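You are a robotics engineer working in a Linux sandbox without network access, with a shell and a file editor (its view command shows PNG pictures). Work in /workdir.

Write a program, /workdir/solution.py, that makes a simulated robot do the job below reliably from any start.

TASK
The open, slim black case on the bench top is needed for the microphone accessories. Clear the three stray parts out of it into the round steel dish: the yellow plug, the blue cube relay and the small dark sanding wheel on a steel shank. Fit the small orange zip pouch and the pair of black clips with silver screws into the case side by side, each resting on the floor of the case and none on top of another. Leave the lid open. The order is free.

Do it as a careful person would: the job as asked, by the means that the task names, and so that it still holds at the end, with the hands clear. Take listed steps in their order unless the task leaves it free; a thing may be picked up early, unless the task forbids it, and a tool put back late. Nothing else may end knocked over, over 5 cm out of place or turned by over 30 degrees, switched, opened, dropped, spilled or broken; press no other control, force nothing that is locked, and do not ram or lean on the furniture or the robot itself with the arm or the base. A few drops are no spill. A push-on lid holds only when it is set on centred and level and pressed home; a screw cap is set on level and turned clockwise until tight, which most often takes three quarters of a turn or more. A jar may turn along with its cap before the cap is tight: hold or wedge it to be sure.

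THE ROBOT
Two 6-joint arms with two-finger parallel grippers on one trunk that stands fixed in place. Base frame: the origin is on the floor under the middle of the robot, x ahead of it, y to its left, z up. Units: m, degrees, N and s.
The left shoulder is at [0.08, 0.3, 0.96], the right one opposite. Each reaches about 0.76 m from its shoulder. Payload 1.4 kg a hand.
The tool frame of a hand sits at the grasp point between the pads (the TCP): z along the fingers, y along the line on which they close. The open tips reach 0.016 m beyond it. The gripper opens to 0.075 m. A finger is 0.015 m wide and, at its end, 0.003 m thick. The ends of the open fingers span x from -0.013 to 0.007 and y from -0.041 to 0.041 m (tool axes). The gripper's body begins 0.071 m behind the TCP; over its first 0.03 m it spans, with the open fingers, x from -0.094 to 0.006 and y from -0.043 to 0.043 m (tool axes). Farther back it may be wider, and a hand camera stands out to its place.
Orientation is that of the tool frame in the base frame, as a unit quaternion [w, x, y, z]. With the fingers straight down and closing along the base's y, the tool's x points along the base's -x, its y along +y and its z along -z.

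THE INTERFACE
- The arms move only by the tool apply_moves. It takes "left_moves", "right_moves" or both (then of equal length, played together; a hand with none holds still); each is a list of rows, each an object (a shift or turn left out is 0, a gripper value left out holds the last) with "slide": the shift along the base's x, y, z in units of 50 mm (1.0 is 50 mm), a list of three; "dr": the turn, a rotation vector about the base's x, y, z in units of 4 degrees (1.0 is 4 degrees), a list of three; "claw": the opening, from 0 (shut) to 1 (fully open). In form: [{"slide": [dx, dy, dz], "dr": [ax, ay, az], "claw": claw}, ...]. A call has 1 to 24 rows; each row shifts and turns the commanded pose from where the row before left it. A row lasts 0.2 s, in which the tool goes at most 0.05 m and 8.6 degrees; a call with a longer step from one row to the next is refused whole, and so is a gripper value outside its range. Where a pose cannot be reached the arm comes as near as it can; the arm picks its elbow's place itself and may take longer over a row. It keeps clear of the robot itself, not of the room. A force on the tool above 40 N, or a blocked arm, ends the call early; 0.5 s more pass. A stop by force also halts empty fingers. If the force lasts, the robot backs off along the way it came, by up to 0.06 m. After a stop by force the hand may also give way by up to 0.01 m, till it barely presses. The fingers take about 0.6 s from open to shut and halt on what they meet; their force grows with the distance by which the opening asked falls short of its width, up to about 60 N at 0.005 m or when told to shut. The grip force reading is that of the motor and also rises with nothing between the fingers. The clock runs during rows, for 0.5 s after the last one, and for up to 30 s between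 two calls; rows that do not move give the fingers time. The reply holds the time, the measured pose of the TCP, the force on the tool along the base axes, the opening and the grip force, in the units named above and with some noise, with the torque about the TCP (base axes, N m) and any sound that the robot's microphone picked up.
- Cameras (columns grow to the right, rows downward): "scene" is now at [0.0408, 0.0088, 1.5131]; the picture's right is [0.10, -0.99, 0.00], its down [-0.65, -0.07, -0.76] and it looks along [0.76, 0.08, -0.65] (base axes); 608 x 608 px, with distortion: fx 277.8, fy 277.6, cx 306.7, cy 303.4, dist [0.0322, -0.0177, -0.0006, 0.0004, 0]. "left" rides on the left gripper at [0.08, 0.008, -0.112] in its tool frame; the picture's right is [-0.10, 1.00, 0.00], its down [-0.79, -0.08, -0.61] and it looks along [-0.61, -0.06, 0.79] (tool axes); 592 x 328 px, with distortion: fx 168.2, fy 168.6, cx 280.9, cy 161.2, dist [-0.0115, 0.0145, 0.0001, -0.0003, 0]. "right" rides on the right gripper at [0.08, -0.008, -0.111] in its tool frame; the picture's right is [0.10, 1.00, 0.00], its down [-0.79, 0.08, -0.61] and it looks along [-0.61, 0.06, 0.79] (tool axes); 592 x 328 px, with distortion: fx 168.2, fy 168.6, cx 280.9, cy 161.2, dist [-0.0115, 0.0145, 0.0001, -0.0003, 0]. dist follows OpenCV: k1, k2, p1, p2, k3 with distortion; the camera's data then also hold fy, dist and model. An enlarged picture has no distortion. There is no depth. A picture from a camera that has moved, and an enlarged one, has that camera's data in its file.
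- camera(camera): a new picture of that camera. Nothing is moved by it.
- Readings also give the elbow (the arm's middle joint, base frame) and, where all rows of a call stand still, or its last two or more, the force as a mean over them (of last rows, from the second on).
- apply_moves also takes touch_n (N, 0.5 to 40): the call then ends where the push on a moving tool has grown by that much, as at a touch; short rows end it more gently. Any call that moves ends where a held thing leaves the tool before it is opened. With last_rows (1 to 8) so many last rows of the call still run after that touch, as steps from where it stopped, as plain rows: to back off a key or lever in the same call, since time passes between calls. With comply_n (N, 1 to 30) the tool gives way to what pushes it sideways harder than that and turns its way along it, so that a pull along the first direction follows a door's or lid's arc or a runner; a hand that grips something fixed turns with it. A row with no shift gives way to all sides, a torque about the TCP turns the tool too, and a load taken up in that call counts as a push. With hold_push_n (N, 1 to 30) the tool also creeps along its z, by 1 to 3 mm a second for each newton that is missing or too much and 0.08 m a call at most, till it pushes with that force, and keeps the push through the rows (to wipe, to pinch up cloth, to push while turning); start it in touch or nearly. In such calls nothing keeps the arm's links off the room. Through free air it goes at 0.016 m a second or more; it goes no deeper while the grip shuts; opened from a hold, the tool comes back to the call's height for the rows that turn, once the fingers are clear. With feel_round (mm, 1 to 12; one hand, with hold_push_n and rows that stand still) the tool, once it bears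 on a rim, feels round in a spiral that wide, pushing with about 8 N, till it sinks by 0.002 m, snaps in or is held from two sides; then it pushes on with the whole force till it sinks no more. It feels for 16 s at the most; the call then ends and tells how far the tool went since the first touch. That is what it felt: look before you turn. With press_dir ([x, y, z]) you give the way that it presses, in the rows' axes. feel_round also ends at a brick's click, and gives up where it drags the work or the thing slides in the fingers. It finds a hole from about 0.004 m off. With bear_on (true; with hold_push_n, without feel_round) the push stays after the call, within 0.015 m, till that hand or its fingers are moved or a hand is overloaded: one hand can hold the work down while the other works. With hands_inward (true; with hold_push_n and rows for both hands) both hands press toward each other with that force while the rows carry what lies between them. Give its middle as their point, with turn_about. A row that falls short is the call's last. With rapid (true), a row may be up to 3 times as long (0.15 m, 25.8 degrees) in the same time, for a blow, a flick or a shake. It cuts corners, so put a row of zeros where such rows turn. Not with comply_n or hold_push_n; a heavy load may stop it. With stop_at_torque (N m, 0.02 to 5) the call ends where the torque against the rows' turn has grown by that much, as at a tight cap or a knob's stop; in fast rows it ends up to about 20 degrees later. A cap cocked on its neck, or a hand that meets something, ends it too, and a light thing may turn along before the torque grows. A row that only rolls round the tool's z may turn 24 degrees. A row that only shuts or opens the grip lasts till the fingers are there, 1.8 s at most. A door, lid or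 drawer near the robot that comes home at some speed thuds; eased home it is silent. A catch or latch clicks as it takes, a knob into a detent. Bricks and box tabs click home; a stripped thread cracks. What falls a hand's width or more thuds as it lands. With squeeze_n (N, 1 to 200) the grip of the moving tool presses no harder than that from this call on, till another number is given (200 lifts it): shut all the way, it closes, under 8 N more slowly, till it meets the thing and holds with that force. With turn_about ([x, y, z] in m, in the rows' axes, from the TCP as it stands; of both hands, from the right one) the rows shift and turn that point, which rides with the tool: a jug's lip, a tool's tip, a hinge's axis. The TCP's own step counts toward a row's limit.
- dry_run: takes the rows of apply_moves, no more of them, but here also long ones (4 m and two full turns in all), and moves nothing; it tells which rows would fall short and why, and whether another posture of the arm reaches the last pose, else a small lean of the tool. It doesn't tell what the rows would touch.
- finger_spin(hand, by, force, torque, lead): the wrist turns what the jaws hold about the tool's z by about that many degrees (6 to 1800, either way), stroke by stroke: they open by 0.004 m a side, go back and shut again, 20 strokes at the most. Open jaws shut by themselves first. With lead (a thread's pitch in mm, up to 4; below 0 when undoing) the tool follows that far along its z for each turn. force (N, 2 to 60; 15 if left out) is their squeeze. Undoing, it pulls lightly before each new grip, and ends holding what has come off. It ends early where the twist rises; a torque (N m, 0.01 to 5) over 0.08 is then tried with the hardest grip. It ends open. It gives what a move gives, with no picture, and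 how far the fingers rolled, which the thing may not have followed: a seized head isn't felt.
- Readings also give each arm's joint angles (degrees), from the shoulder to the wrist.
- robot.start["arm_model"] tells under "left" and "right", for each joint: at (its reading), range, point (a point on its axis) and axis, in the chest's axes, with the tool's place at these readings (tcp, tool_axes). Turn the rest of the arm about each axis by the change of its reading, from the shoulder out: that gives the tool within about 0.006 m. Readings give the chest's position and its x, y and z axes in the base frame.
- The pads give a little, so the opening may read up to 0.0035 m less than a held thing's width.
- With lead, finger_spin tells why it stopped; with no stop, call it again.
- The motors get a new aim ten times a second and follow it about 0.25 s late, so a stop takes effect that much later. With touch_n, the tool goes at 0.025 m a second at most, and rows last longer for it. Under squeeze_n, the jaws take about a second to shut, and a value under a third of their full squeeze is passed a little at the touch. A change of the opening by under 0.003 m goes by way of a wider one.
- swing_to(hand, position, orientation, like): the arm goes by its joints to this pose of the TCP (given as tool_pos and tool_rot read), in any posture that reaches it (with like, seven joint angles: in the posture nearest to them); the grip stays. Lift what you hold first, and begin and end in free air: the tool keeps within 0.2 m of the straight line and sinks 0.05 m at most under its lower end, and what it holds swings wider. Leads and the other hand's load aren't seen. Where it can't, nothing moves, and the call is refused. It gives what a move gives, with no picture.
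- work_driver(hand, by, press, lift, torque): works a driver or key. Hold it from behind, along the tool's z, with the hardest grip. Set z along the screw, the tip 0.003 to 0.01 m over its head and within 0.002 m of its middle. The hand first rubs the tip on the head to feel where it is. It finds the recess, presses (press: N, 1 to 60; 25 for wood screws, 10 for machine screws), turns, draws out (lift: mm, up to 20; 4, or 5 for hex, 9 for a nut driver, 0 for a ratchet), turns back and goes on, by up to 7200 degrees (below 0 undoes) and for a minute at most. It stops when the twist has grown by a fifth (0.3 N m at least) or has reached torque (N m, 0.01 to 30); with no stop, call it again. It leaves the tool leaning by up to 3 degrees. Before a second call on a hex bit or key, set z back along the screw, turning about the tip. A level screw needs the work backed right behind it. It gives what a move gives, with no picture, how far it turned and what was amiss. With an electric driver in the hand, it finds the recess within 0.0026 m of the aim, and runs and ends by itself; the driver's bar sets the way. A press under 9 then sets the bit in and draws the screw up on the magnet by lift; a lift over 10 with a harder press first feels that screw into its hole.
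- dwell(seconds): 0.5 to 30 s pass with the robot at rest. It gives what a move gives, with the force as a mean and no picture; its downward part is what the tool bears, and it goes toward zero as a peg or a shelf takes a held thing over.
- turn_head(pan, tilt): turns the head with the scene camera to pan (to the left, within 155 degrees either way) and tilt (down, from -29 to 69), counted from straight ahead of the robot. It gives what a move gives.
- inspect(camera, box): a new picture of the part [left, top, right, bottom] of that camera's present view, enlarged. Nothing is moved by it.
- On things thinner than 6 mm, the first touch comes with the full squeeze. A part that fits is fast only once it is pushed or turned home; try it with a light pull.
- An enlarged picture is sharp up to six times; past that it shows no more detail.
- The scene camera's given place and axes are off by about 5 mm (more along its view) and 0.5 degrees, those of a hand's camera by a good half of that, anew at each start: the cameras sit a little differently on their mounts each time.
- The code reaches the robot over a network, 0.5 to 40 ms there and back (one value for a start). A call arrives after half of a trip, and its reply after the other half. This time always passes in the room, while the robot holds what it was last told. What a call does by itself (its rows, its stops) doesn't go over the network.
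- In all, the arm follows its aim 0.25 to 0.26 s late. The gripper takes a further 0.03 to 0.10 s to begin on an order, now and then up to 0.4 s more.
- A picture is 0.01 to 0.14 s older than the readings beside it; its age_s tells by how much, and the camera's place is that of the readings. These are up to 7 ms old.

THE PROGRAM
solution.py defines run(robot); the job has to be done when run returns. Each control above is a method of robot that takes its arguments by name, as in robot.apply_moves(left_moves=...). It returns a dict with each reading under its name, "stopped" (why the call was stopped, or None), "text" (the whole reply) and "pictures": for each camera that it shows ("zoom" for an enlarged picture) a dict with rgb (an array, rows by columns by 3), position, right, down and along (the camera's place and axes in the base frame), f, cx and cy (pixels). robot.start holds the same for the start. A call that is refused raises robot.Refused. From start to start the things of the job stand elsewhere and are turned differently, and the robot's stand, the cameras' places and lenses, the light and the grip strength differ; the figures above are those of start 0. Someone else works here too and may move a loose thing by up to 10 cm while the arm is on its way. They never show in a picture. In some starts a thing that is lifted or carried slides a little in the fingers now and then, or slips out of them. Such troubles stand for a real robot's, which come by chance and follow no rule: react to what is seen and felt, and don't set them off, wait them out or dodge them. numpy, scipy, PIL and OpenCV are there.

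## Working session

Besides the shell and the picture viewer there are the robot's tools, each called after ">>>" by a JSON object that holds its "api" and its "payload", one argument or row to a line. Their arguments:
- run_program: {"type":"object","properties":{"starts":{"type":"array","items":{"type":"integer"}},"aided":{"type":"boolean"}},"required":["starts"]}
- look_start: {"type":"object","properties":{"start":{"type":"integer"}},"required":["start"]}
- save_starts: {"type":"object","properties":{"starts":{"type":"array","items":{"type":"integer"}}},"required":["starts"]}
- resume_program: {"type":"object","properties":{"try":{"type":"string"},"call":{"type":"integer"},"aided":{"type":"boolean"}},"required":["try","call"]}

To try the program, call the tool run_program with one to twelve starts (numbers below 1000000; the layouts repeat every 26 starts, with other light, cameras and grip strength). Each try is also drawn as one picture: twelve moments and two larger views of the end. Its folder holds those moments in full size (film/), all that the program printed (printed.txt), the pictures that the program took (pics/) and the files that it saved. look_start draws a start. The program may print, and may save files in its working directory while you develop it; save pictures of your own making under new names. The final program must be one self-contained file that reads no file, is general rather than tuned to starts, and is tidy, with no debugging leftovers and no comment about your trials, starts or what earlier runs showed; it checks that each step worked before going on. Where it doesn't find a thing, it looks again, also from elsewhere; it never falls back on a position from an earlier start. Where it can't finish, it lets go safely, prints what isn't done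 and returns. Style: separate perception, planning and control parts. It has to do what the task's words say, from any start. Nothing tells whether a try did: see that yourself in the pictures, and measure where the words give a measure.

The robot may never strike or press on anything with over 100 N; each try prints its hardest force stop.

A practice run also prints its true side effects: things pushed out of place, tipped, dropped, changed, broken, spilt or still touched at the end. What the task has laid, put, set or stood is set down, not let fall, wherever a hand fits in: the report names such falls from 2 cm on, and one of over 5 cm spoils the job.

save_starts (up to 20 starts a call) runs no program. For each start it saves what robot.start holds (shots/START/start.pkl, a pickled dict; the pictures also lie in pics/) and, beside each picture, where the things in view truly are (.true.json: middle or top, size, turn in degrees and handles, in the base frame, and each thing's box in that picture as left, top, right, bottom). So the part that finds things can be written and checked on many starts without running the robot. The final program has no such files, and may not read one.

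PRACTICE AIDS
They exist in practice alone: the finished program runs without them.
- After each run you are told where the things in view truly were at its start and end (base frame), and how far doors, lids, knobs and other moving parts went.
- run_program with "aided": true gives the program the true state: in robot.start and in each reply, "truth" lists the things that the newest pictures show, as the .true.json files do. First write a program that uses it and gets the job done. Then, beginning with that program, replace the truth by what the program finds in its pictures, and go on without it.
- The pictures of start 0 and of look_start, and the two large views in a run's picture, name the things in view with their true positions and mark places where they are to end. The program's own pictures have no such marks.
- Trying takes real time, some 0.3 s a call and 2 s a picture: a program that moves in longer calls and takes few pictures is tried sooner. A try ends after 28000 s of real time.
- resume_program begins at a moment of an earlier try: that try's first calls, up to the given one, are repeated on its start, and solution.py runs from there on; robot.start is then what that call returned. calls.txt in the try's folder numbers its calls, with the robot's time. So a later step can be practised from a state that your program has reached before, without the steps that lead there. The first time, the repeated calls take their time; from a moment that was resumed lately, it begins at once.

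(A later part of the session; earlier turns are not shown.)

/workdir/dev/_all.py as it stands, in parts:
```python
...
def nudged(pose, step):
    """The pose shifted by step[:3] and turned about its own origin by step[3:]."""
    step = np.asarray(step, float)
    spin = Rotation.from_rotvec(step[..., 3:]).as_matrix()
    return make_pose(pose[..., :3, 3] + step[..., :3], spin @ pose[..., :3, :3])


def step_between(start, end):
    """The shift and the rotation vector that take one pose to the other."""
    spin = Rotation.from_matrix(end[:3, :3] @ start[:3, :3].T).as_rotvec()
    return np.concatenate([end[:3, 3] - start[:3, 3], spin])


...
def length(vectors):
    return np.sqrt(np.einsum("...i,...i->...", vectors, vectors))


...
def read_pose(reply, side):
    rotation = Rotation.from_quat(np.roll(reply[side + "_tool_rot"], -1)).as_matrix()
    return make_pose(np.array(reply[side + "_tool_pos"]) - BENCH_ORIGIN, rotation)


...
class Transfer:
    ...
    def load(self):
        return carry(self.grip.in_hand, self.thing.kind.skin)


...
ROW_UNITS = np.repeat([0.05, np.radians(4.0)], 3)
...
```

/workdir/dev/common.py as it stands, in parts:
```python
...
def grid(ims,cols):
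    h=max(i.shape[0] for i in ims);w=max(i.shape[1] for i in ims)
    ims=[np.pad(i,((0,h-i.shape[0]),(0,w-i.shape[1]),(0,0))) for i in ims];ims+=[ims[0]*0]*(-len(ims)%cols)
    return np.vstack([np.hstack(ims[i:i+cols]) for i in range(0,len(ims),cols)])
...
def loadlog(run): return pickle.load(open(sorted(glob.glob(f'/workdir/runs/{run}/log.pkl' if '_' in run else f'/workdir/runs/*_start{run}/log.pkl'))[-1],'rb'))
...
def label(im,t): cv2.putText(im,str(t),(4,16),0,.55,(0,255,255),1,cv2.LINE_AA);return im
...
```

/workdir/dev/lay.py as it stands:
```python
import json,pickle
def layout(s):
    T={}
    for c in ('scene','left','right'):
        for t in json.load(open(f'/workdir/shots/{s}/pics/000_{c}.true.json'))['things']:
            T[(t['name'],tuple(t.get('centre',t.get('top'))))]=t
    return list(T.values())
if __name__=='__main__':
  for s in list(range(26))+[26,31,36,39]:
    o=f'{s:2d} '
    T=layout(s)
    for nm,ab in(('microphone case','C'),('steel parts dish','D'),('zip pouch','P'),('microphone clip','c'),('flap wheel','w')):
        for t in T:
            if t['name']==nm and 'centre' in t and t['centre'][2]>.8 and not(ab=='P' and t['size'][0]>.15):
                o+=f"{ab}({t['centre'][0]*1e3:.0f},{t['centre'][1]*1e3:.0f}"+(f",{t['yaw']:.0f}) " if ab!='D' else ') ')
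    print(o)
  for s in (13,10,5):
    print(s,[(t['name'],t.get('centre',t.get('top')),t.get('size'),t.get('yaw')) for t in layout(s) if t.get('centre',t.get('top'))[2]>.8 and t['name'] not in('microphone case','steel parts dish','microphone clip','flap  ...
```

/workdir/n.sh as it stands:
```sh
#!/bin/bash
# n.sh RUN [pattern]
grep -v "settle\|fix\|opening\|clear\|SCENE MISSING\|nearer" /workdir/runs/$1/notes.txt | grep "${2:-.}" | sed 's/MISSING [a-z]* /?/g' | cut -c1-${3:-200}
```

```bash
cd /workdir && cat src/40_find.py src/45_scene.py src/47_fallen.py
```

```text
# ======================================================================================
# Perception: finding things by their outlines and colours
# ======================================================================================

def trace(view, line, count):
    """Points evenly along a line in the picture, and the line's direction as an edge vector."""
    steps = np.diff(view.project(line), axis=0)
    run = np.concatenate([[0.0], np.cumsum(length(steps) + 1e-9)])
    at = np.interp((np.arange(count) + 0.5) * run[-1] / count, run, np.arange(len(run)))
    index, part = at.astype(int), at[:, None] % 1
    angle = 2 * np.arctan2(steps[index, 0], -steps[index, 1])
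    return (line[index] * (1 - part) + line[index + 1] * part,
            np.column_stack([np.cos(angle), np.sin(angle)]))


def climb(score, start, steps, rounds=6):
    """Goes uphill on a grid of these steps; `score` rates many points at once."""
    moves = combinations(*[(0, -step, step) if step else (0,) for step in steps])
    for _ in range(rounds):
        scores = score(start + moves)
        start = start + moves[scores.argmax()]
        if scores.argmax() == 0:
            break
    return start, scores.max()


class Stencil:
    """Points on the outline, on the body and around a thing as one view would show it."""

    def __init__(self, view, kind, pose, count):
        eye, rim, facing, halo, self.bodies = local(pose, view.eye), [], [], [], []

        def first_hit(points, solids):
            return np.min([np.full(len(points), np.inf)]
                          + [solid.hit(eye, points - eye) for solid in solids], axis=0)

        for solid in kind.solids:
            others = [other for other in kind.solids if other is not solid]
            corners = carry(pose, solid.corners)
            ring = cv2.convexHull(view.project(corners).astype(np.float32), returnPoints=False)[:, 0]
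            points, directions = trace(view, corners[[*ring, ring[0]]], count // len(kind.solids))
            points = local(pose, points)
            shown = first_hit(points, others) > 0.9995
            rim.append(points[shown])
            facing.append(directions[shown])
            outward = np.cross(np.roll(points, -1, 0) - np.roll(points, 1, 0), points - eye)
            around = (points + 0.0035 * outward / (length(outward)[:, None] + 1e-12))[::2]
            halo.append(around[np.isinf(first_hit(around, others))])
            inward = np.resize([0.2, 0.6, 0.35], len(around))[:, None]
            rays = points[::2] * (1 - inward) + points.mean(axis=0) * inward - eye
            body = eye + rays * np.minimum(solid.hit(eye, rays), 1.0)[:, None]
            self.bodies.append((solid.material, body[first_hit(body, others) > 0.9995]))
        self.rim, self.facing, self.halo = np.vstack(rim), np.vstack(facing), np.vstack(halo)
        angles = np.arange(4) * np.pi / 2
        self.sectors = (1 + self.facing @ [np.cos(angles), np.sin(angles)]) ** 3


class Finder:
    """Fits things that lie on one support to the part of a view that is not hidden."""

    LEAST_IN_SIGHT = 0.7  # a thing of which less shows loses score

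    def __init__(self, view, support, hidden, vessel):
        self.view, self.support, self.open = view, support, (~hidden).astype(np.float32)
        self.vessel = vessel  # the case or the dish, if the support is the floor of one
        self.materials = dict(view.materials)
        if support in ("case", "rim"):  # there, black may shine as grey as the case does
            self.materials["black"] = self.materials["case"]
        if support == "rim":  # and tilted steel may mirror anything
            self.materials["steel"] = np.maximum(self.materials["steel"], 0.8)

    def in_sight(self, thing):
        rim = Stencil(self.view, thing.kind, thing.pose, 60).rim
        return self.view.sample(self.open, carry(thing.pose[None], rim)).mean()

    def score(self, stencil, poses, blur):
        """From 0 to 1: how well outline, colours and surroundings fit at each pose."""
        def share(material, points):
            pixels = view.project(carry(poses, points))
            shown = pick(self.open, pixels)
            unlike = ((1 - pick(self.materials[material], pixels)) * shown).sum(axis=1)
            return 1 - (unlike + 0.4) / (shown.sum(axis=1) + 1.0)

        view = self.view
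        sigma = blur * view.focal[0] / length(poses[0, :3, 3] - view.eye)
        rim = view.project(carry(poses, stencil.rim))
        shown = pick(self.open, rim)
        edges = view.edge_fit(rim, stencil.facing, sigma) * shown
        by_direction = edges @ stencil.sectors / (shown @ stencil.sectors + 1e-3)
        outline = (edges.mean(axis=1) + by_direction.min(axis=1) * shown.mean(axis=1)) / 2
        outline /= np.maximum(shown.mean(axis=1), self.LEAST_IN_SIGHT)
        colour = np.prod([share(*body) for body in stencil.bodies if len(body[1])], axis=0)
        surroundings = 0.4 + 0.6 * share(self.support, stencil.halo)
        return (outline + 0.1 * shown.mean(axis=1)) * colour * surroundings

    def plausibility(self, kind, pose):
        """One for an upright thing; less if it is upset or would reach through a wall."""
        upright = 1.0 if pose[2, 2] > 0.7 else 0.7
        if not self.vessel:
            return upright
        past = past_the_wall(self.vessel.kind, local(self.vessel.pose, carry(pose, kind.corners)))
        return upright * np.interp(past.max(), (0.006, 0.011), (1.0, 0.5))

    def refine(self, thing, spread=0.002):
        """The thing shifted and turned to where it fits best."""
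        kind, pose = thing.kind, thing.pose
        freedom = np.array([1, 1, 0, 0, 0, (kind.symmetry > 1) / kind.radius])
        while spread > 0.0002:
            stencil = Stencil(self.view, kind, pose, 120 if kind.goal else 240)
            blur = max(0.7 * spread, 0.006 * kind.radius)
            step, score = climb(lambda steps: self.score(stencil, nudged(pose, steps), blur),
                                np.zeros(6), spread * freedom)
            pose, spread = nudged(pose, step), spread / 2
        return replace(thing, pose=pose, score=score * self.plausibility(kind, pose))

    def fit_lid(self, case):
        """The case with its lid at the angle that fits best; fully open is the likeliest."""
        fits = [self.refine(replace(case, kind=open_case(angle)), 0.005)
                for angle in (100, 98, 96, 93, 90, 86, 82, 77, 72, 66, 60)]
        return max(fits, key=lambda fit: fit.score * (1.1 if fit.kind is CASE else 1.0))

    def find(self, kind, spots, headings, spacing):
        """The best fit of this kind of thing near any of the spots, within a range of headings."""
        view, fits = self.view, [Thing(kind, make_pose(), self.support)]
        likely = np.max([self.materials[solid.material] for solid in kind.solids], axis=0)
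        likely = grown(blurred(likely * self.open, 3.0) > 0.55, 3)
        spots = spots[view.sample(likely, spots + UP * 0.013) > 0.5]
        patches = np.unique((spots / 0.2).round(), axis=0, return_inverse=True)[1].ravel()
        count = int(np.radians(np.ptp(headings)) * kind.radius / (2 * spacing)) + 1
        yaws = np.linspace(*headings, count, endpoint=False)
        for rest in kind.rests:
            guesses = []
            for patch, yaw in itertools.product(np.unique(patches), yaws):
                rotation = turn("z", yaw) @ rest
                places = spots[patches == patch] + UP * max(kind.depth(rotation), 0.0)
                stencil = Stencil(view, kind, make_pose(places.mean(axis=0), rotation), 48)
                poses = make_pose(places, rotation)
                scores = self.score(stencil, poses, 0.5 * spacing)
                guesses.append(Thing(kind, poses[scores.argmax()], self.support, scores.max()))
            guesses.sort(key=lambda guess: -guess.score)
            fits += [self.refine(guess, 0.6 * spacing) for guess in guesses[:5]]
        return max(fits, key=lambda fit: fit.score)


def lattice(xs, ys, spacing, level=0.0):
    return combinations(np.arange(*xs, spacing), np.arange(*ys, spacing), [level])


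# ======================================================================================
# Perception: what lies where
# ======================================================================================

BENCH_EDGE = 0.45
WORK_X, WORK_Y = (0.44, 0.86), (-0.42, 0.6)
CASE_INSIDE = CASE_SIZE - [2 * CASE_WALL, 2 * CASE_WALL, 0]
OPENINGS = {"case": block((*CASE_INSIDE[:2], 0.015), (0, 0, CASE_SIZE[2] + 0.0075)),
            "dish": rod(2, (DISH_HEIGHT, DISH_HEIGHT + 0.005), DISH_RIM - 0.004, sides=24)}


class Clutter:
    """The parts of the bench that are taken up by things which are no part of the job."""

    CELL = 0.002
    OVERHANG = 0.018                     # so far they may stand out over bench that shows as bare
    HEIGHTS = (0.68, 0.74), (0.068, 0.4)  # along x: they are low at the front and tall at the back

    def __init__(self):
        xs, ys = np.arange(0.3, 1.0, self.CELL), np.arange(-0.7, 0.8, self.CELL)
        self.cells = np.dstack(np.broadcast_arrays(xs[:, None], ys, 0.0))
        self.free = self.cells[..., 0] < BENCH_EDGE + 0.03
        self.seen = self.free.copy()
        self.distances = np.ones(self.free.shape)

    def learn(self, view, things):
        """Takes in a view of the head. What has once shown as bare bench stays free."""
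        shown = view.sample(~grown(view.cover_of(*things), 8), self.cells) > 0.5
        bare = grown(grown(view.sample(view.materials["bench"], self.cells) > 0.3, 5), -5)
        for thing in things:
            outline = carry(thing.pose, thing.kind.corners)[:, :2] - self.cells[0, 0, :2]
            under = cv2.fillConvexPoly(np.zeros(shown.shape, np.uint8), cv2.convexHull(
                (outline[:, ::-1] / self.CELL).astype(np.int32)), 1)
            self.free |= grown(under, 4)
            self.seen |= grown(under, 20 if thing.kind.goal else 8)
        self.free |= shown & bare
        self.seen |= shown
        taken = grown(grown((shown | (self.distances < 0)) & ~self.free, -3), 3)
        self.distances = self.CELL * (cv2.distanceTransform(np.uint8(~taken), cv2.DIST_L2, 5) - 1)

    def cell_of(self, points):
        cells = ((points[..., :2] - self.cells[0, 0, :2]) / self.CELL).round().astype(int)
        return tuple(np.moveaxis(np.clip(cells, 0, np.array(self.free.shape) - 1), -1, 0))

    def distance(self, points):
        top = np.interp(points[..., 0], *self.HEIGHTS)
        return slab_distance(self.distances[self.cell_of(points)], points[..., 2] - top)

    def known(self, points):
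        """False where the clutter might go on behind something that hides the bench."""
        return self.seen[self.cell_of(points)] | (self.distance(points) > 0.05)


def spots_on(support, vessel, spacing):
    """A grid of places on the bench, or on the floor of the vessel that is this support."""
    if vessel is None:
        return lattice(WORK_X, WORK_Y, spacing, LEVEL[support])
    x, y = OPENINGS[support].max(axis=0)[:2] - 0.008
    spots = lattice((-x, x), (-y, y), spacing, LEVEL[support])
    return carry(vessel.pose, spots[length(spots[:, :2]) < x] if support == "dish" else spots)


def apart(thing, other):
    """How far a corner of one thing lies, at the most, from the nearest corner of the other."""
    mine, theirs = (carry(t.pose, t.kind.corners) for t in (thing, other))
    return length(mine[:, None] - theirs).min(axis=1).max()


@dataclass
class Layout:
    """Things on the bench, among them the case and the dish."""
    things: list = field(default_factory=list)
    clutter: Clutter = field(default_factory=Clutter)

    def vessel(self, support):
        return next((thing for thing in self.things if thing.kind.name == support), None)

    def parts(self, support=None):
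        """The small things: all of them, or those on one support."""
        return [t for t in self.things if t.kind.goal and support in (None, t.support)]

    def missing(self):
        return [kind for kind, count in WANTED.items()
                for _ in range(count - sum(thing.kind.name == kind.name for thing in self.things))]

    def in_sight(self, eye, points):
        """Which of the points no wall and no lid hides from the eye."""
        rays = (eye - points) / np.maximum(eye[2] - points[:, 2:], 0.01)
        heights = np.concatenate([np.arange(0.004, 0.04, 0.004), np.arange(0.04, 0.17, 0.015)])
        along = np.minimum(heights, eye[2] - points[:, 2:])[..., None] * rays[:, None]
        return np.all([body_distance(vessel, points[:, None] + along).min(axis=1) > 0.001
                       for vessel in map(self.vessel, VESSELS) if vessel]
                      + [points[:, 2] < eye[2]], axis=0)


class Scene(Layout):
    """The layout as the cameras have shown it."""

    SURE = 0.33      # the score from which a fit counts at once,
    FOUND = 0.25     # from which it counts if no view shows a better one,
    EXPECTED = 0.12  # and from which it counts where the thing was expected
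    MIRRORED = 0.75  # a find in the dish counts for less, as it may be a reflection
    NEARBY = 0.13    # so far someone may have moved a thing

    overview = None   # the newest view of the head
    all_known = None  # its last view in which no thing was missing, and what the parts covered in it

    def finder(self, view, support, target):
        """A finder to which all is hidden that the other known things explain or conceal."""
        hidden = view.hidden | grown(view.cover_of(*[t for t in self.parts() if t is not target]), 3)
        home = self.vessel(support)
        for vessel in map(self.vessel, VESSELS):
            if vessel not in (None, home, target) and (
                    not home or length(vessel.position - view.eye) < length(home.position - view.eye)):
                hidden |= view.cover_of(vessel)
        if home:
            hidden |= ~view.cover(carry(home.pose, OPENINGS[support]))
        if support == "case" and local(home.pose @ home.kind.lid, view.eye)[2] > 0:
            hidden |= view.cover(carry(home.pose, home.kind.solids[1].corners))
        return Finder(view, support, hidden, home)

    def recheck(self, view, thing, spread=0.002):
        """The thing as it fits near its known place on a floor, or None if the view cannot tell."""
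        finder = self.finder(view, thing.support, thing)
        shown = thing.support in LEVEL and finder.in_sight(thing) > 0.5
        return finder.refine(thing, spread) if shown else None

    def search(self, view, kind, known=None, nearby=False):
        """The best fit of a kind of thing on any support, if `nearby` only around the known one."""
        fits = [Thing(kind, make_pose())]
        spacing = 0.008 if kind.name == "case" else 0.003
        headings = (0, kind.symmetry)
        if nearby and kind.name == "case":
            headings = heading(known.pose) + np.array([-40, 40])
        for support in ["bench"] + [name for name in VESSELS if kind.goal and self.vessel(name)]:
            spots = spots_on(support, self.vessel(support), spacing)
            if nearby:
                spots = spots[length(spots - known.position) < self.NEARBY]
            elif not known and self.all_known:
                spots = spots[self.may_hold_a_lost_thing(spots)]
            finder = self.finder(view, support, known)
            fit = finder.find(kind, spots, headings, spacing)
            fit.score *= self.MIRRORED if support == "dish" else 1.0
            if fit.score > 0 and finder.in_sight(fit) > 0.55:
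                fits.append(finder.fit_lid(fit) if kind.name == "case" else fit)
        return max(fits, key=lambda fit: fit.score)

    def fit_height(self, view):
        """By how much the camera truly stands higher, going by the sizes of the vessels."""
        def match(lift):
            view.pose = shifted(given, lift * UP)
            scaled = Scene([replace(thing, pose=shifted(
                thing.pose, (thing.position - view.eye) * [1, 1, 0] * lift / view.eye[2]))
                for thing in self.things])
            fits = [scaled.recheck(view, thing) for thing in scaled.things if not thing.kind.goal]
            view.pose = given
            return sum(fit.score * fit.kind.radius**2 for fit in fits if fit) - 0.005 * abs(lift)

        given = view.pose
        return max(np.linspace(-0.024, 0.024, 17), key=match)

    def move(self, thing, fit):
        """Notes the new place of a thing; what lies in it is expected to have gone along."""
        for part in self.parts():
            if self.vessel(part.support) is thing:
                part.pose, part.score = fit.pose @ inverse(thing.pose) @ part.pose, 0.0
        thing.kind, thing.pose, thing.support, thing.score = fit.kind, fit.pose, fit.support, fit.score
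        thing.moves = max(thing.moves, fit.moves)

    def take_out(self, thing):
        """Forgets where a thing lies, as it is in a hand or was not there."""
        if not self.missing():
            self.all_known = self.overview, self.overview.cover_of(*self.parts())
        self.things.remove(thing)

    def changes(self):
        """The pixels in which the head might see a thing that has been lost."""
        earlier, covered = self.all_known
        return self.overview.changes_since(earlier) | covered

    def may_hold_a_lost_thing(self, spots):
        """Which spots the head does not see, or sees changed since all things were known."""
        changed = self.overview.sample(grown(self.changes(), 16), spots + 0.013 * UP)
        return (changed > 0.5) | ~self.in_sight(self.overview.eye, spots + 0.013 * UP)

    def doubt_what_differs(self, view):
        """Takes in a new view of the head; what no longer fits it is to be looked for."""
        for thing in self.parts("rim"):
            if not thing.score:
                self.take_out(thing)
        self.overview = view
        for thing in self.things:
            fit = self.recheck(view, thing) if thing.score else None
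            if fit and (fit.score < 0.7 * thing.score or apart(thing, fit) > 0.0015):
                thing.score = 0.0

    def best_near(self, views, thing):
        fits = [(fit, view) for view in views if (fit := self.recheck(view, thing, 0.004))]
        fit, view = max(fits, key=lambda each: each[0].score, default=(None, None))
        if fit and thing is self.vessel("case"):
            return self.finder(view, "bench", thing).fit_lid(fit)
        return fit

    def best_far(self, views, *what, **where):
        return max((self.search(view, *what, **where) for view in views), key=lambda fit: fit.score)

    def clear_up(self, views, least):
        """Looks for the things that are in doubt and for those that are missing."""
        for thing in self.things:
            if not thing.score:
                near = self.best_near(views, thing)
                far = self.best_far(views, thing.kind, thing, nearby=True)
                if max(far.score, near.score if near else 0) < self.SURE:
                    far = self.best_far(views, thing.kind, thing)
                note("   clear", thing.kind.name, near and round(near.score, 2), round(far.score, 2), far.support, (far.position - thing.position)[:2] * 1e3)  #dev
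                if apart(far, thing) < 0.02 and (not near or far.score > near.score):
                    near = far
                if near and near.score > max(self.EXPECTED, 0.65 * far.score):
                    self.move(thing, near)
                elif far.score > (least if near else 1.2 * self.SURE):
                    self.move(thing, far)
        for kind in self.missing():
            fit = self.best_far(views, kind)
            if fit.score > (least if kind.goal else self.FOUND) and not self.may_lean(fit):
                self.things.append(fit)

    def may_lean(self, fit):
        """Whether this fit of a thing that has been lost reaches into a wall or another thing."""
        skin = carry(fit.pose, fit.kind.skin)
        return self.all_known is not None and any(
            body_distance(thing, skin, give=1.0).min() < -0.001 for thing in self.things)

    def find_again(self, views, thing):
        """Whether views from the working arm show the thing in its place; None if none can tell.
        If they show it elsewhere, it is noted there."""
        fits = [fit for fit in (self.recheck(view, thing) for view in views) if fit]
        if not fits:
            return None
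        if any(fit.score > 0.7 * self.EXPECTED and apart(fit, thing) < 0.009 for fit in fits):
            return True
        far = self.best_far(views, thing.kind, thing, nearby=True)
        note("   again", thing.kind.name, [(round(f.score, 2), round(apart(f, thing) * 1e3)) for f in fits], round(far.score, 2), round(apart(far, thing) * 1e3))  #dev
        if far.score > self.SURE and apart(far, thing) > 0.015:
            self.move(thing, far)
        return False


# ======================================================================================
# Perception: a thing that has fallen
# ======================================================================================

LEANS = Rotation.from_rotvec([(x, y, 0) for x, y in combinations(*[range(-45, 46, 15)] * 2)
                              if np.hypot(x, y) < 50], degrees=True).as_matrix()
ON_END = [turn("y", 90), turn("y", -90)]


class FallenSearch:
    """Looks for a lost thing that may lie in any way, also on or against a wall or another thing."""

    FOUND = 0.09  # the score from which a fit counts

    def __init__(self, scene, kind):
        self.scene, self.kind, self.view = scene, kind, scene.overview
        self.changed = grown(scene.changes() & ~self.view.hidden, 8).astype(np.float32)
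        cells = scene.clutter.cells
        self.tops = np.zeros(cells.shape[:2])  # how high the known things stand over each cell
        for thing, height in itertools.product(scene.things, np.arange(0.002, 0.066, 0.002)):
            near = length(cells - thing.position * [1, 1, 0]) < thing.kind.radius
            inside = body_distance(thing, cells[near] + height * UP, 0.0) < 0.0005
            self.tops[near] = np.maximum(self.tops[near], height * inside)
        self.guesses = sorted(self.first_guesses(), key=lambda guess: -guess.score)[:150]

    def finder(self, view):
        hidden = view.hidden | grown(view.cover_of(*self.scene.parts()), 3)
        return Finder(view, "rim", hidden, None)

    def gaps(self, poses):
        """How far the thing would hang over what is under it."""
        skins = carry(poses, self.kind.skin)
        return (skins[..., 2] - self.tops[self.scene.clutter.cell_of(skins)]).min(axis=-1)

    def newness(self, poses):
        """The share of the thing that would lie where the head's view has changed."""
        return self.view.sample(self.changed, carry(poses, self.kind.skin[::3])).mean(axis=-1)

    def first_guesses(self):
        """For each rotation, the best of the places at which the thing would come to rest in it."""
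        spots, finder = lattice(WORK_X, WORK_Y, 0.004), self.finder(self.view)
        columns = spots[:, None] + np.outer((0.01, 0.03, 0.05), UP)
        spots = spots[(self.view.sample(grown(self.changed, -10), columns) > 0.5).any(axis=1)
                      & (self.scene.clutter.distance(spots) > 0)]
        spots = spots[::len(spots) // 2500 + 1]
        for rest, yaw in itertools.product(self.kind.rests + ON_END, range(0, self.kind.symmetry, 12)):
            poses = make_pose(spots, (turn("z", yaw) @ LEANS @ rest)[:, None])
            heights = poses[..., 2, 3] = -np.array([self.gaps(row) for row in poses])
            unrest = heights + self.kind.depth(rest) * (1 - LEANS[:, 2, 2:])
            for row, rests in zip(poses, unrest < unrest.min(axis=0) + 0.001):
                if rests.any():
                    row = row[rests]
                    stencil = Stencil(self.view, self.kind, row.mean(axis=0), 48)
                    scores = finder.score(stencil, row, 0.0025) * self.newness(row)
                    yield Thing(self.kind, row[scores.argmax()], "rim", scores.max())

    def scorer(self, finders, guess, pose, blur):
        """Rates steps from a pose near the guess by all views at once and by how it would rest."""
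        def score(steps):
            poses = nudged(pose, steps)
            seen = np.mean([finder.score(stencil, poses, blur) * finder.plausibility(self.kind, pose)
                            for finder, stencil in zip(finders, stencils)], axis=0)
            return (seen * self.newness(poses) * ramp(np.abs(self.gaps(poses)), 0.05, 0.002)
                    * ramp(length(poses[:, 2, :3] - guess.pose[2, :3]), 2.0, 0.0))

        stencils = [Stencil(finder.view, self.kind, pose, 90) for finder in finders]
        return score

    def refine(self, finders, guess):
        """The guess shifted and turned, in all six ways, to where it fits best."""
        pose, freedom = guess.pose, 1 / np.repeat([1, self.kind.radius], 3)
        for spread in (0.003, 0.002, 0.0012, 0.0007):
            step, score = climb(self.scorer(finders, guess, pose, 0.7 * spread), np.zeros(6),
                                spread * freedom, rounds=3)
            pose = nudged(pose, step)
        return replace(guess, pose=pose, score=score)

    def grounded(self, fit):
        """The fit set down on the floor under it, if it as good as lies flat there."""
        support = next((vessel.kind.name for vessel in map(self.scene.vessel, VESSELS)
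                        if past_the_wall(vessel.kind, local(vessel.pose, fit.position)) < 0), "bench")
        position = fit.position + (LEVEL[support] - fit.level) * UP
        flat = replace(fit, pose=make_pose(position, fit.rest), support=support)
        return flat if apart(flat, fit) < 0.005 else fit

    def best_fit(self, views=()):
        """The best fit to the head's view and to these further views."""
        def promise(guess):
            return self.scorer(finders, guess, guess.pose, 0.0025)(np.zeros((1, 6)))[0]

        finders = [self.finder(view) for view in (self.view, *views)]
        fits = [self.refine(finders, guess) for guess in sorted(self.guesses, key=promise)[-12:]]
        return max(map(self.grounded, fits), key=lambda fit: fit.score,
                   default=Thing(self.kind, make_pose()))
```

```bash
cd /workdir && cat > dev/q1.py <<'E'
from common import *
L=[e for e in loadlog('019_start8') if e[0]!='keep']
ims=[]
for i in (222,235,242):
    n,k,r=L[i]; p=r['pictures'][k['camera']]; ims.append(label((255*(p['rgb'][...,::-1]/255.)**.6).astype(np.uint8).copy(),i))
for i in (218,237):
    n,k,r=L[i]; p=r['pictures']['zoom']; ims.append(label(cv2.resize((255*(p['rgb'][...,::-1]/255.)**.6).astype(np.uint8),(400,400)),i))
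for i in range(226,236):
    n,k,r=L[i]
    if 'left_ft_force' in r: print(i,n,r['left_tool_pos'],r['left_ft_force'],r['left_torque'],r['left_opening'])
cv2.imwrite('/workdir/v/a.png',grid(ims,3))
E
cd dev && python3 q1.py
```

```text
226 apply_moves [0.5311, 0.1484, 0.8627] [4.9, -1.0, 2.0] [0.01, 0.07, -0.07] 0.0741
227 apply_moves [0.5311, 0.1483, 0.8626] [5.6, -1.6, 4.2] [0.09, 0.16, 0.01] 0.0741
228 apply_moves [0.531, 0.1483, 0.8627] [8.6, -2.9, 4.8] [0.06, 0.24, -0.01] 0.0741
229 apply_moves [0.5308, 0.1478, 0.8628] [4.6, -3.0, 4.7] [0.01, 0.27, -0.06] 0.0741
230 apply_moves [0.5305, 0.1474, 0.8629] [3.6, -0.9, 5.0] [0.0, 0.24, -0.02] 0.0741
231 apply_moves [0.531, 0.148, 0.8629] [0.1, -0.5, 4.3] [0.0, 0.19, 0.22] 0.0475
232 apply_moves [0.505, 0.1542, 0.8949] [-3.1, 1.0, -8.0] [-0.14, 0.32, 0.04] 0.0456
233 apply_moves [0.495, 0.0391, 0.9234] [2.4, -0.3, -2.9] [-0.36, -0.31, -0.03] 0.0438
234 apply_moves [0.4905, -0.0067, 0.9169] [5.3, -3.4, -3.4] [0.11, -0.42, -0.05] 0.0438
```

View /workdir/v/a.png

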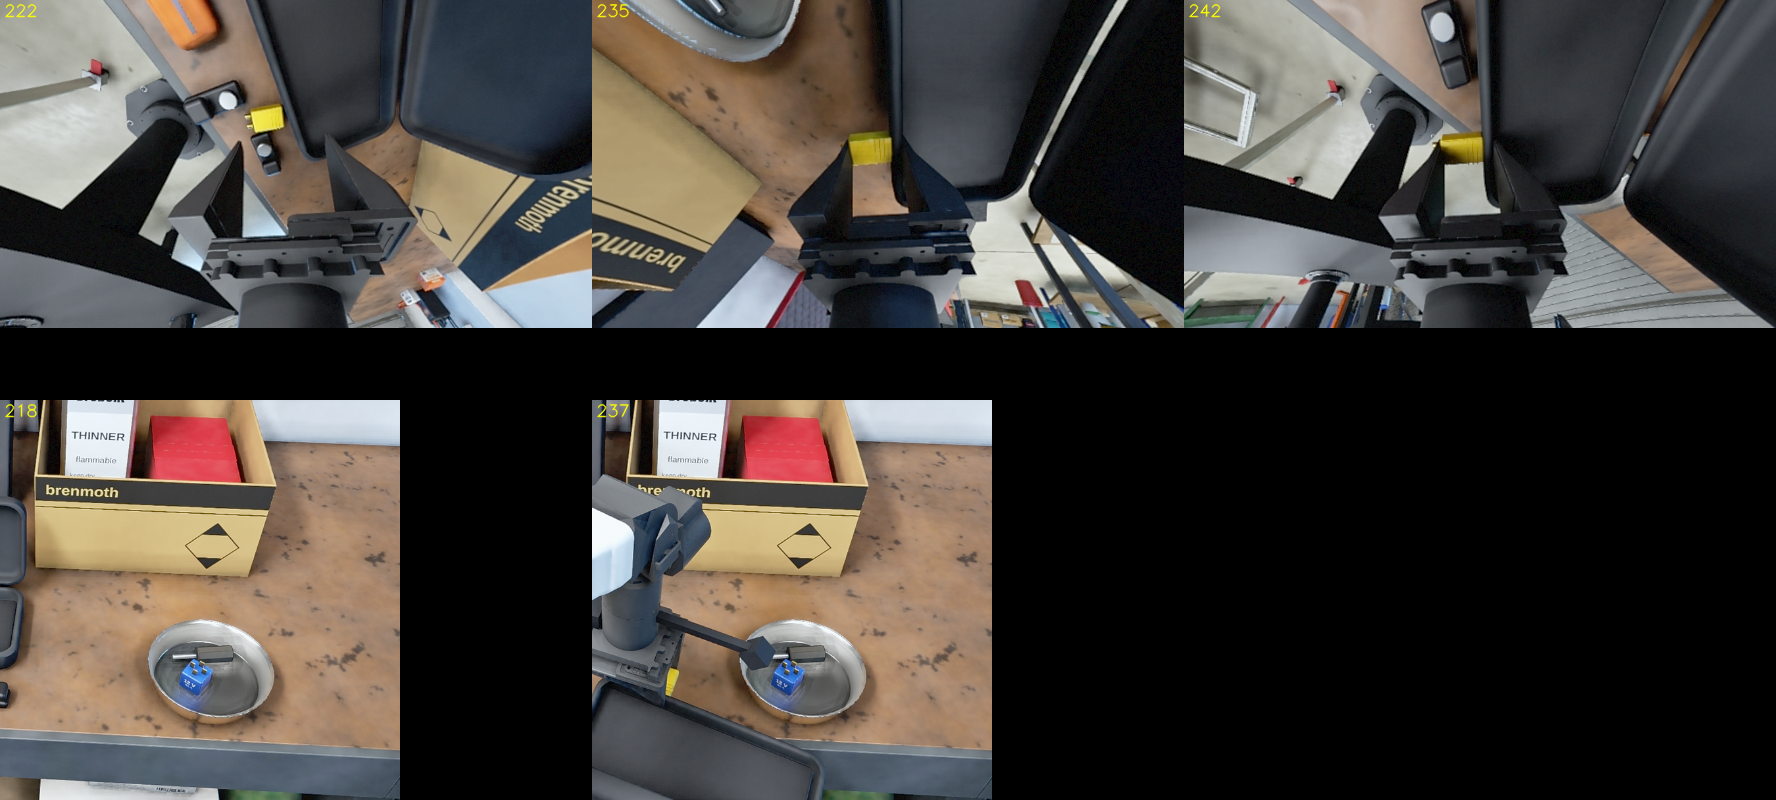

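```bash
cd /workdir && cat > dev/q2.py <<'E'
from common import *
import gc
for f in sorted(glob.glob('/workdir/runs/01[3-9]_start*/log.pkl')):
    L=[e for e in pickle.load(open(f,'rb')) if e[0]!='keep']
    out=[]
    for i,(n,k,r) in enumerate(L[:-1]):
        if n=='apply_moves' and 'squeeze_n' in k:
            side='left' if 'left_moves' in k else 'right'
            n2,k2,r2=L[i+1]
            if n2!='apply_moves': continue
            rows=k2[side+'_moves']; 
            p=read_pose(r,side);c=p
            for row in rows: c=nudged(c,ROW_UNITS*(row['slide']+row['dr']))
            if (c-p)[2,3]<0.012: continue
            lag=step_between(c,read_pose(r2,side))
            out.append(f"{r2[side+'_opening']*1e3:.0f}:{length(lag[:3])*1e3:.0f}/{length(lag[3:])*57:.1f}")
    print(f.split('/')[-2],*out);del L;gc.collect()
E
cd dev && timeout 500 python3 q2.py; cd ..; grep -H "STOP" runs/01[3-9]_start*/notes.txt | grep -v 019_start8 | cut -c1-160 | head -40
```

```text
013_start16 28:17/2.0 25:9/0.6 35:19/2.0 27:17/1.5 48:8/0.9 20:22/2.9 37:13/1.3 20:6/0.1 25:9/0.6 25:13/1.3 59:13/1.0 25:17/1.8 25:17/1.2 25:16/1.4
013_start22 28:23/2.8 27:11/1.3 20:8/0.9 19:12/1.1 35:4/0.4 37:17/2.1 25:17/1.8 25:16/1.8 25:24/3.0 59:7/0.7 36:19/1.2 60:27/2.8 60:23/3.2 26:8/1.2
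013_start3 27:15/1.7 27:19/2.1 20:20/2.4 36:4/0.5 25:16/1.9 37:14/2.0 25:13/1.4 25:15/1.8 25:7/1.0 25:12/1.3 25:21/2.7 25:15/1.3 48:8/0.6
014_start3
016_start52 27:22/2.6 27:18/2.1 21:20/1.9 20:23/2.1 35:21/2.2 25:23/2.0 37:14/1.4 25:18/2.3 25:17/2.0
016_start59 27:18/2.4 35:22/2.0 44:7/0.8 37:13/1.9 25:17/2.3 25:17/1.8
016_start62 39:13/1.9 25:16/2.1 25:15/2.0 28:17/1.7 25:16/1.5 25:23/2.3 20:14/1.6 20:20/2.1 37:13/1.6 25:2/0.3 59:17/2.0
016_start70 27:15/1.3 35:4/0.4 26:17/1.4 44:24/2.8 20:16/1.4 36:16/1.8 26:13/1.0 25:18/1.7
016_start72 37:2/0.6 25:6/0.4 25:6/0.6 27:18/2.0 25:12/1.2 26:19/1.6 20:13/1.3 37:2/0.1 25:15/1.5 25:14/1.3
016_start75 27:12/1.7 35:19/1.8 48:6/1.1 20:19/1.8 37:2/0.7 25:13/1.5 25:21/1.8
016_start77 25:14/1.5 25:14/1.3 27:18/2.0 20:17/1.4 25:14/2.3 9:35/1.9 44:20/2.4 37:18/1.7 25:17/1.6 25:16/1.9
018_start1059 27:19/2.5 35:18/1.6 21:10/1.1 37:15/1.3 25:15/1.5 25:16/1.8
018_start12 27:15/2.2 27:18/2.0 35:22/2.1 25:20/1.9 21:23/2.5 20:16/1.8 37:14/1.1 25:16/1.8
018_start16 27:12/0.9 27:21/1.8 35:4/0.2 13:13/0.8 21:19/2.0 19:19/1.8 37:14/1.3 36:16/1.6 25:14/1.5 26:14/1.9 26:10/1.1 26:3/0.5 44:11/1.3
018_start22 27:24/3.3 28:5/0.7 35:7/0.8 44:23/2.6 21:23/2.6 37:17/1.3 42:19/1.8 25:16/1.6 25:4/0.2 26:16/1.7 26:23/3.3 26:9/1.0 26:16/1.9 25:17/1.6 26:10/0.8
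018_start3 28:10/1.0 36:19/1.8 21:17/1.9 20:5/0.3 36:18/1.8 25:15/1.5 25:16/1.8 25:10/1.5 25:13/1.5 26:20/1.9
018_start36 38:14/1.3 25:10/0.6 64:5/0.4 20:9/1.1 20:17/1.7 26:22/2.2 27:21/1.9 27:17/1.8 38:20/2.1 25:16/1.3 25:3/0.3
019_start12 27:17/1.9 35:20/1.9 21:16/2.0 20:23/2.1 25:2/0.2 25:18/1.9 37:16/1.5 20:5/0.4 25:15/1.6 25:12/1.5 28:23/2.9
019_start16 27:18/1.7 27:16/1.8 35:20/1.7 21:20/2.2 19:23/2.3 36:10/1.3 25:15/1.7 26:10/0.8 25:10/1.2 20:6/0.7
019_start3 28:16/2.0 28:18/1.9 35:13/1.4 21:17/1.9 36:15/2.0 38:15/1.9 25:15/1.8 25:16/1.8 25:19/2.0
019_start4 27:13/1.2 35:20/2.0 21:17/2.0 38:15/1.7 25:14/1.2 25:15/1.8 0:15/1.2 25:14/1.4 27:2/0.4 20:12/1.4
019_start6 27:15/1.6 35:20/1.9 25:15/1.1 26:10/0.8 35:13/1.3 20:16/1.5 39:14/1.9 25:17/2.3 25:11/1.1 25:3/0.3
019_start8 27:16/1.9 37:14/0.7 25:16/1.6 35:17/1.5 20:13/1.3 20:5/0.3 46:49/8.0 25:14/1.9 25:38/5.7
runs/013_start22/notes.txt:[357] STOP [22.5  1.8] None None
runs/013_start22/notes.txt:[387] STOP [29.4  4.2] None None
runs/014_start3/notes.txt:[1] STOP [25.2  0.1] None its end (1 is at the shoulder); short by 0.026 m and 0.0 deg
runs/016_start72/notes.txt:[279] STOP [20.3  0.6] None None
runs/016_start72/notes.txt:[280] STOP [20.4  0.6] None None
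runs/016_start72/notes.txt:[281] STOP [20.6  0.8] None None
runs/016_start72/notes.txt:[282] STOP [21.6  0.8] None None
runs/016_start77/notes.txt:[209] STOP [24.  1.] stopped in row 8 (left hand): the held thing left the tool; the commanded pose is now the measured one None
runs/018_start1059/notes.txt:[127] STOP [20.6  2.9] None None
runs/018_start22/notes.txt:[346] STOP [20.8  4.2] None None
runs/018_start22/notes.txt:[370] STOP [20.3  2.5] None None
runs/018_start22/notes.txt:[435] STOP [26.4  3.1] None None
runs/018_start22/notes.txt:[466] STOP [29.9  3.9] None None
runs/018_start22/notes.txt:[467] STOP [3.1 1.9] None ke that pose from this posture; short by 0.005 m and 0.0 deg
runs/018_start22/notes.txt:[479] STOP [26.1  4. ] None None
runs/018_start22/notes.txt:[513] STOP [22.6  3.3] None None
runs/018_start22/notes.txt:[520] STOP [25.6  4.6] None None
runs/018_start36/notes.txt:[245] STOP [20.8  2.9] None None
runs/019_start16/notes.txt:[268] STOP [18.9  3. ] None take that pose from this posture; short by 0.0 m and 3.0 deg
runs/019_start4/notes.txt:[175] STOP [14.1  0.9] stopped in row 8 (left hand): the held thing left the tool; the commanded pose is now the measured one None
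```

```bash
cd /workdir && for s in 4 12 16 6; do echo == $s; ./n.sh 019_start$s "PLAN\|DROP\|FALLEN\|SETB\|pouch:\|relay:" 190; done
```

```text
== 4
[7] SCENE case:b(653,199,-91)0.59 dish:b(593,-59,0)0.79 plug:c(629,246,-90)0.65 relay:c(629,189,-1)0.58 wheel:c(630,123,-87)0.57 pouch:b(530,323,97)0.56 clip:b(491,82,-176)0.75 clip:b(482,22
[21] PLAN relay>dish(579,-37) l 1.2+1.3 [b0 t40 w28|b2 t40]
[27] SETBACK the blue relay has moved
[30] SCENE relay:c(672,199,-1)0.59 wheel:c(632,122,-91)0.57
[30] PLAN relay>dish(561,-55) l 0.9+1.3 [b0 t40 w28|b-7 t39]
[43] DROP blue relay [563.7 -10.   29. ]
[49] SCENE relay:d(552,-75,12)0.39
[49] PLAN  plug>dish(579,-28) l 1.5+4.2 [b0 t30 w44|b1 t38]
[75] PLAN wheel>dish(615,-67) l 4.1+5.3 [b-25 t25 w22|b39 t39]
[104] PLAN pouch>case(662,248) l 0.4+3.6 [b5 t16 w40|b-21 t26]
[117] DROP orange pouch [603.4 239.6  29. ]
[122] SCENE pouch:c(628,242,87U)0.58
[122] PLAN  clip>case(650,107) l 0.6+1.8 [b0 t35 w26|b-1 t42]
[135] DROP black clip [575.4  98.1  29. ]
[140] PLAN  clip>case(653,104) l 0.6+1.9 [b0 t35 w26|b-1 t41]
[165] PLAN  clip>case(642,152) l 0.9+1.4 [b-5 t30 w26|b0 t36]
[175] SETBACK the left arm stopped short
[175] SETBACK the black clip has slipped
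[178] PLAN  clip>case(642,152) l 1.2+1.0 [b-5 t35 w26|b2 t36]
[215] PLAN relay>dish(579,-85) r 4.8+1.5 [b-10 t31 w28|b-2 t31]
[240] SCENE relay:d(579,-85,45)0.00
[247] SCENE relay:d(585,-78,42)0.29
[247] PLAN pouch>case(638,257) l 7.0+3.6 [b-20 t21 w22|b-21 t21]
[276] SCENE relay:d(585,-78,42)0.00 pouch:c(649,259,98U)0.59
== 12
[7] SCENE case:b(672,255,-92)0.57 dish:b(611,-96,0)0.83 plug:c(648,301,-91)0.57 relay:c(647,245,-0)0.51 wheel:c(647,177,-90)0.54 pouch:b(507,368,94)0.55 clip:b(498,162,-11)0.69 clip:b(475,23
[21] PLAN relay>dish(579,-92) l 1.3+2.0 [b0 t40 w28|b-8 t44]
[50] SCENE wheel:c(650,177,-91)0.53 relay:d(575,-92,-33)0.61
[50] PLAN  plug>dish(600,-116) l 2.5+3.2 [b0 t45 w44|b-9 t53]
[64] DROP yellow plug [635.3 191.3  29. ]
[72] PLAN wheel>bench(525,70) l 3.7+5.6 [b-25 t25 w22|b9 t9]
[115] PLAN wheel>dish(624,-74) r 1.0+1.7 [b0 t40 w22|b9 t40]
[141] PLAN  plug>bench(524,33) l 7.3+5.2 [b0 t45 w26|b-2 t45]
[167] PLAN  plug>dish(633,-119) r 0.6+1.3 [b0 t35 w26|b2 t35]
[195] PLAN pouch>case(677,313) l 0.8+2.5 [b0 t40 w40|b-15 t43]
[209] DROP orange pouch [595.6 340.4  29. ]
[214] SCENE pouch:b(577,352,77U)0.43
[214] PLAN pouch>case(671,319) l 0.7+2.1 [b-0 t40 w22|b-8 t43]
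[240] SCENE pouch:c(674,319,55U)0.50
[240] PLAN  clip>case(660,160) l 0.4+1.0 [b0 t30 w26|b-0 t36]
[254] DROP black clip [626.1 162.1  29. ]
[262] PLAN  clip>case(667,193) l 0.6+1.3 [b0 t35 w26|b-4 t37]
[289] PLAN  clip>case(665,244) l 12.1+1.7 [b-25 t38 w26|b4 t34]
== 16
[7] SCENE case:b(665,198,-91)0.59 dish:b(590,-77,0)0.81 plug:c(640,246,-89)0.63 relay:c(640,189,-1)0.57 wheel:c(641,122,-88)0.53 pouch:b(503,327,87)0.63 clip:b(521,182,-21)0.69 clip:b(492,96
[21] PLAN relay>dish(567,-52) l 1.2+1.1 [b0 t40 w28|b-1 t38]
[37] DROP blue relay [605.   85.6  29. ]
[43] SCENE wheel:c(644,122,-90)0.57 relay:b(576,111,34)0.44
[43] PLAN relay>dish(561,-61) l 2.0+1.0 [b-5 t35 w28|b-2 t37]
[67] SCENE relay:d(562,-63,-42)0.55
[67] PLAN  plug>dish(588,-100) l 2.1+3.0 [b0 t40 w44|b2 t48]
[92] PLAN wheel>bench(536,38) l 3.2+6.6 [b-20 t22 w22|b10 t12]
[136] PLAN wheel>dish(606,-61) r 0.7+2.2 [b0 t35 w22|b-4 t37]
[165] PLAN pouch>case(659,253) l 0.0+3.2 [b0 t5 w40|b-19 t20]
[179] DROP orange pouch [622.4 272.4  29. ]
[184] SCENE relay:d(562,-63,-42)0.32 pouch:c(649,267,76U)0.63
[184] PLAN  clip>case(663,106) l 0.8+1.5 [b0 t40 w26|b-3 t42]
[197] DROP black clip [613.4 134.3  29. ]
[212] FALLEN? black clip 0.43 [630.  110.   37.5] [-0.3  0.   1. ]
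[218] FALLEN black clip rim 0.39 [631.5 109.5  36.5] [-0.3  0.   0.9]
[218] PLAN  clip>case(658,167) l 1.2+1.9 [b5 t35 w26|b-1 t36]
[245] PLAN  clip>case(660,112) l 2.4+1.3 [b0 t36 w26|b-1 t51]
[273] PLAN pouch>case(650,251) l 5.0+3.0 [b-20 t36 w22|b-17 t34]
[300] SCENE pouch:c(654,250,71U)0.64
== 6
[7] SCENE case:b(667,245,-90)0.57 dish:b(597,-48,0)0.82 plug:c(643,293,-88)0.57 relay:c(643,236,-1)0.44 wheel:c(644,169,-89)0.57 pouch:b(518,369,43)0.65 clip:b(556,122,15)0.65 clip:b(542,206
[21] PLAN relay>dish(580,-23) l 1.1+1.3 [b0 t35 w28|b0 t39]
[49] SCENE wheel:c(638,168,-91)0.55 relay:d(579,-22,-54)0.65
[49] PLAN  plug>dish(616,-35) l 2.1+2.5 [b0 t40 w44|b1 t46]
[63] DROP yellow plug [635.4 214.1  29. ]
[68] PLAN  plug>dish(622,-41) l 2.1+2.4 [b0 t40 w26|b-1 t49]
[79] SETBACK the fingers have missed the yellow plug
[84] PLAN  clip>bench(499,51) l 0.2+4.5 [b0 t20 w26|b-2 t20]
[110] PLAN  clip>bench(487,205) l 0.1+4.4 [b0 t15 w26|b-1 t13]
[135] PLAN case>bench(588,205) l 3.7+3.7 [b-15 t16 w9|b-15 t16]
[152] PLAN  plug>dish(616,-56) l 3.1+2.8 [b0 t45 w44|b4 t47]
[181] PLAN wheel>dish(580,-65) l 5.3+5.4 [b10 t14 w22|b33 t35]
[210] PLAN pouch>case(588,150) l 2.4+1.2 [b-10 t10 w40|b-13 t13]
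[226] DROP orange pouch [546.6 226.4  29. ]
[231] SCENE pouch:c(564,220,94)0.74
[231] PLAN  clip>case(601,123) l 0.4+1.0 [b0 t30 w26|b-2 t29]
[245] DROP black clip [552.9  92.7  29. ]
[259] FALLEN? black clip 0.52 [559.5  86.   43.6] [0. 0. 1.]
[265] FALLEN black clip rim 0.57 [559.8  86.2  43.8] [-0.  0.  1.]
[265] PLAN  clip>case(592,132) l 0.3+1.2 [b0 t25 w26|b-5 t27]
[291] SCENE pouch:c(565,221,95)0.73 clip:c(592,131,-175)0.54
[291] PLAN  clip>case(608,295) l 0.3+3.3 [b1 t25 w26|b-14 t28]
[318] PLAN case>bench(653,245) l 5.1+6.7 [b0 t35 w9|b0 t35]
[337] SCENE case:b(648,244,-89)0.66 pouch:c(622,252,94)0.75 clip:c(650,162,-175)0.54 clip:c(672,325,83)0.51
```

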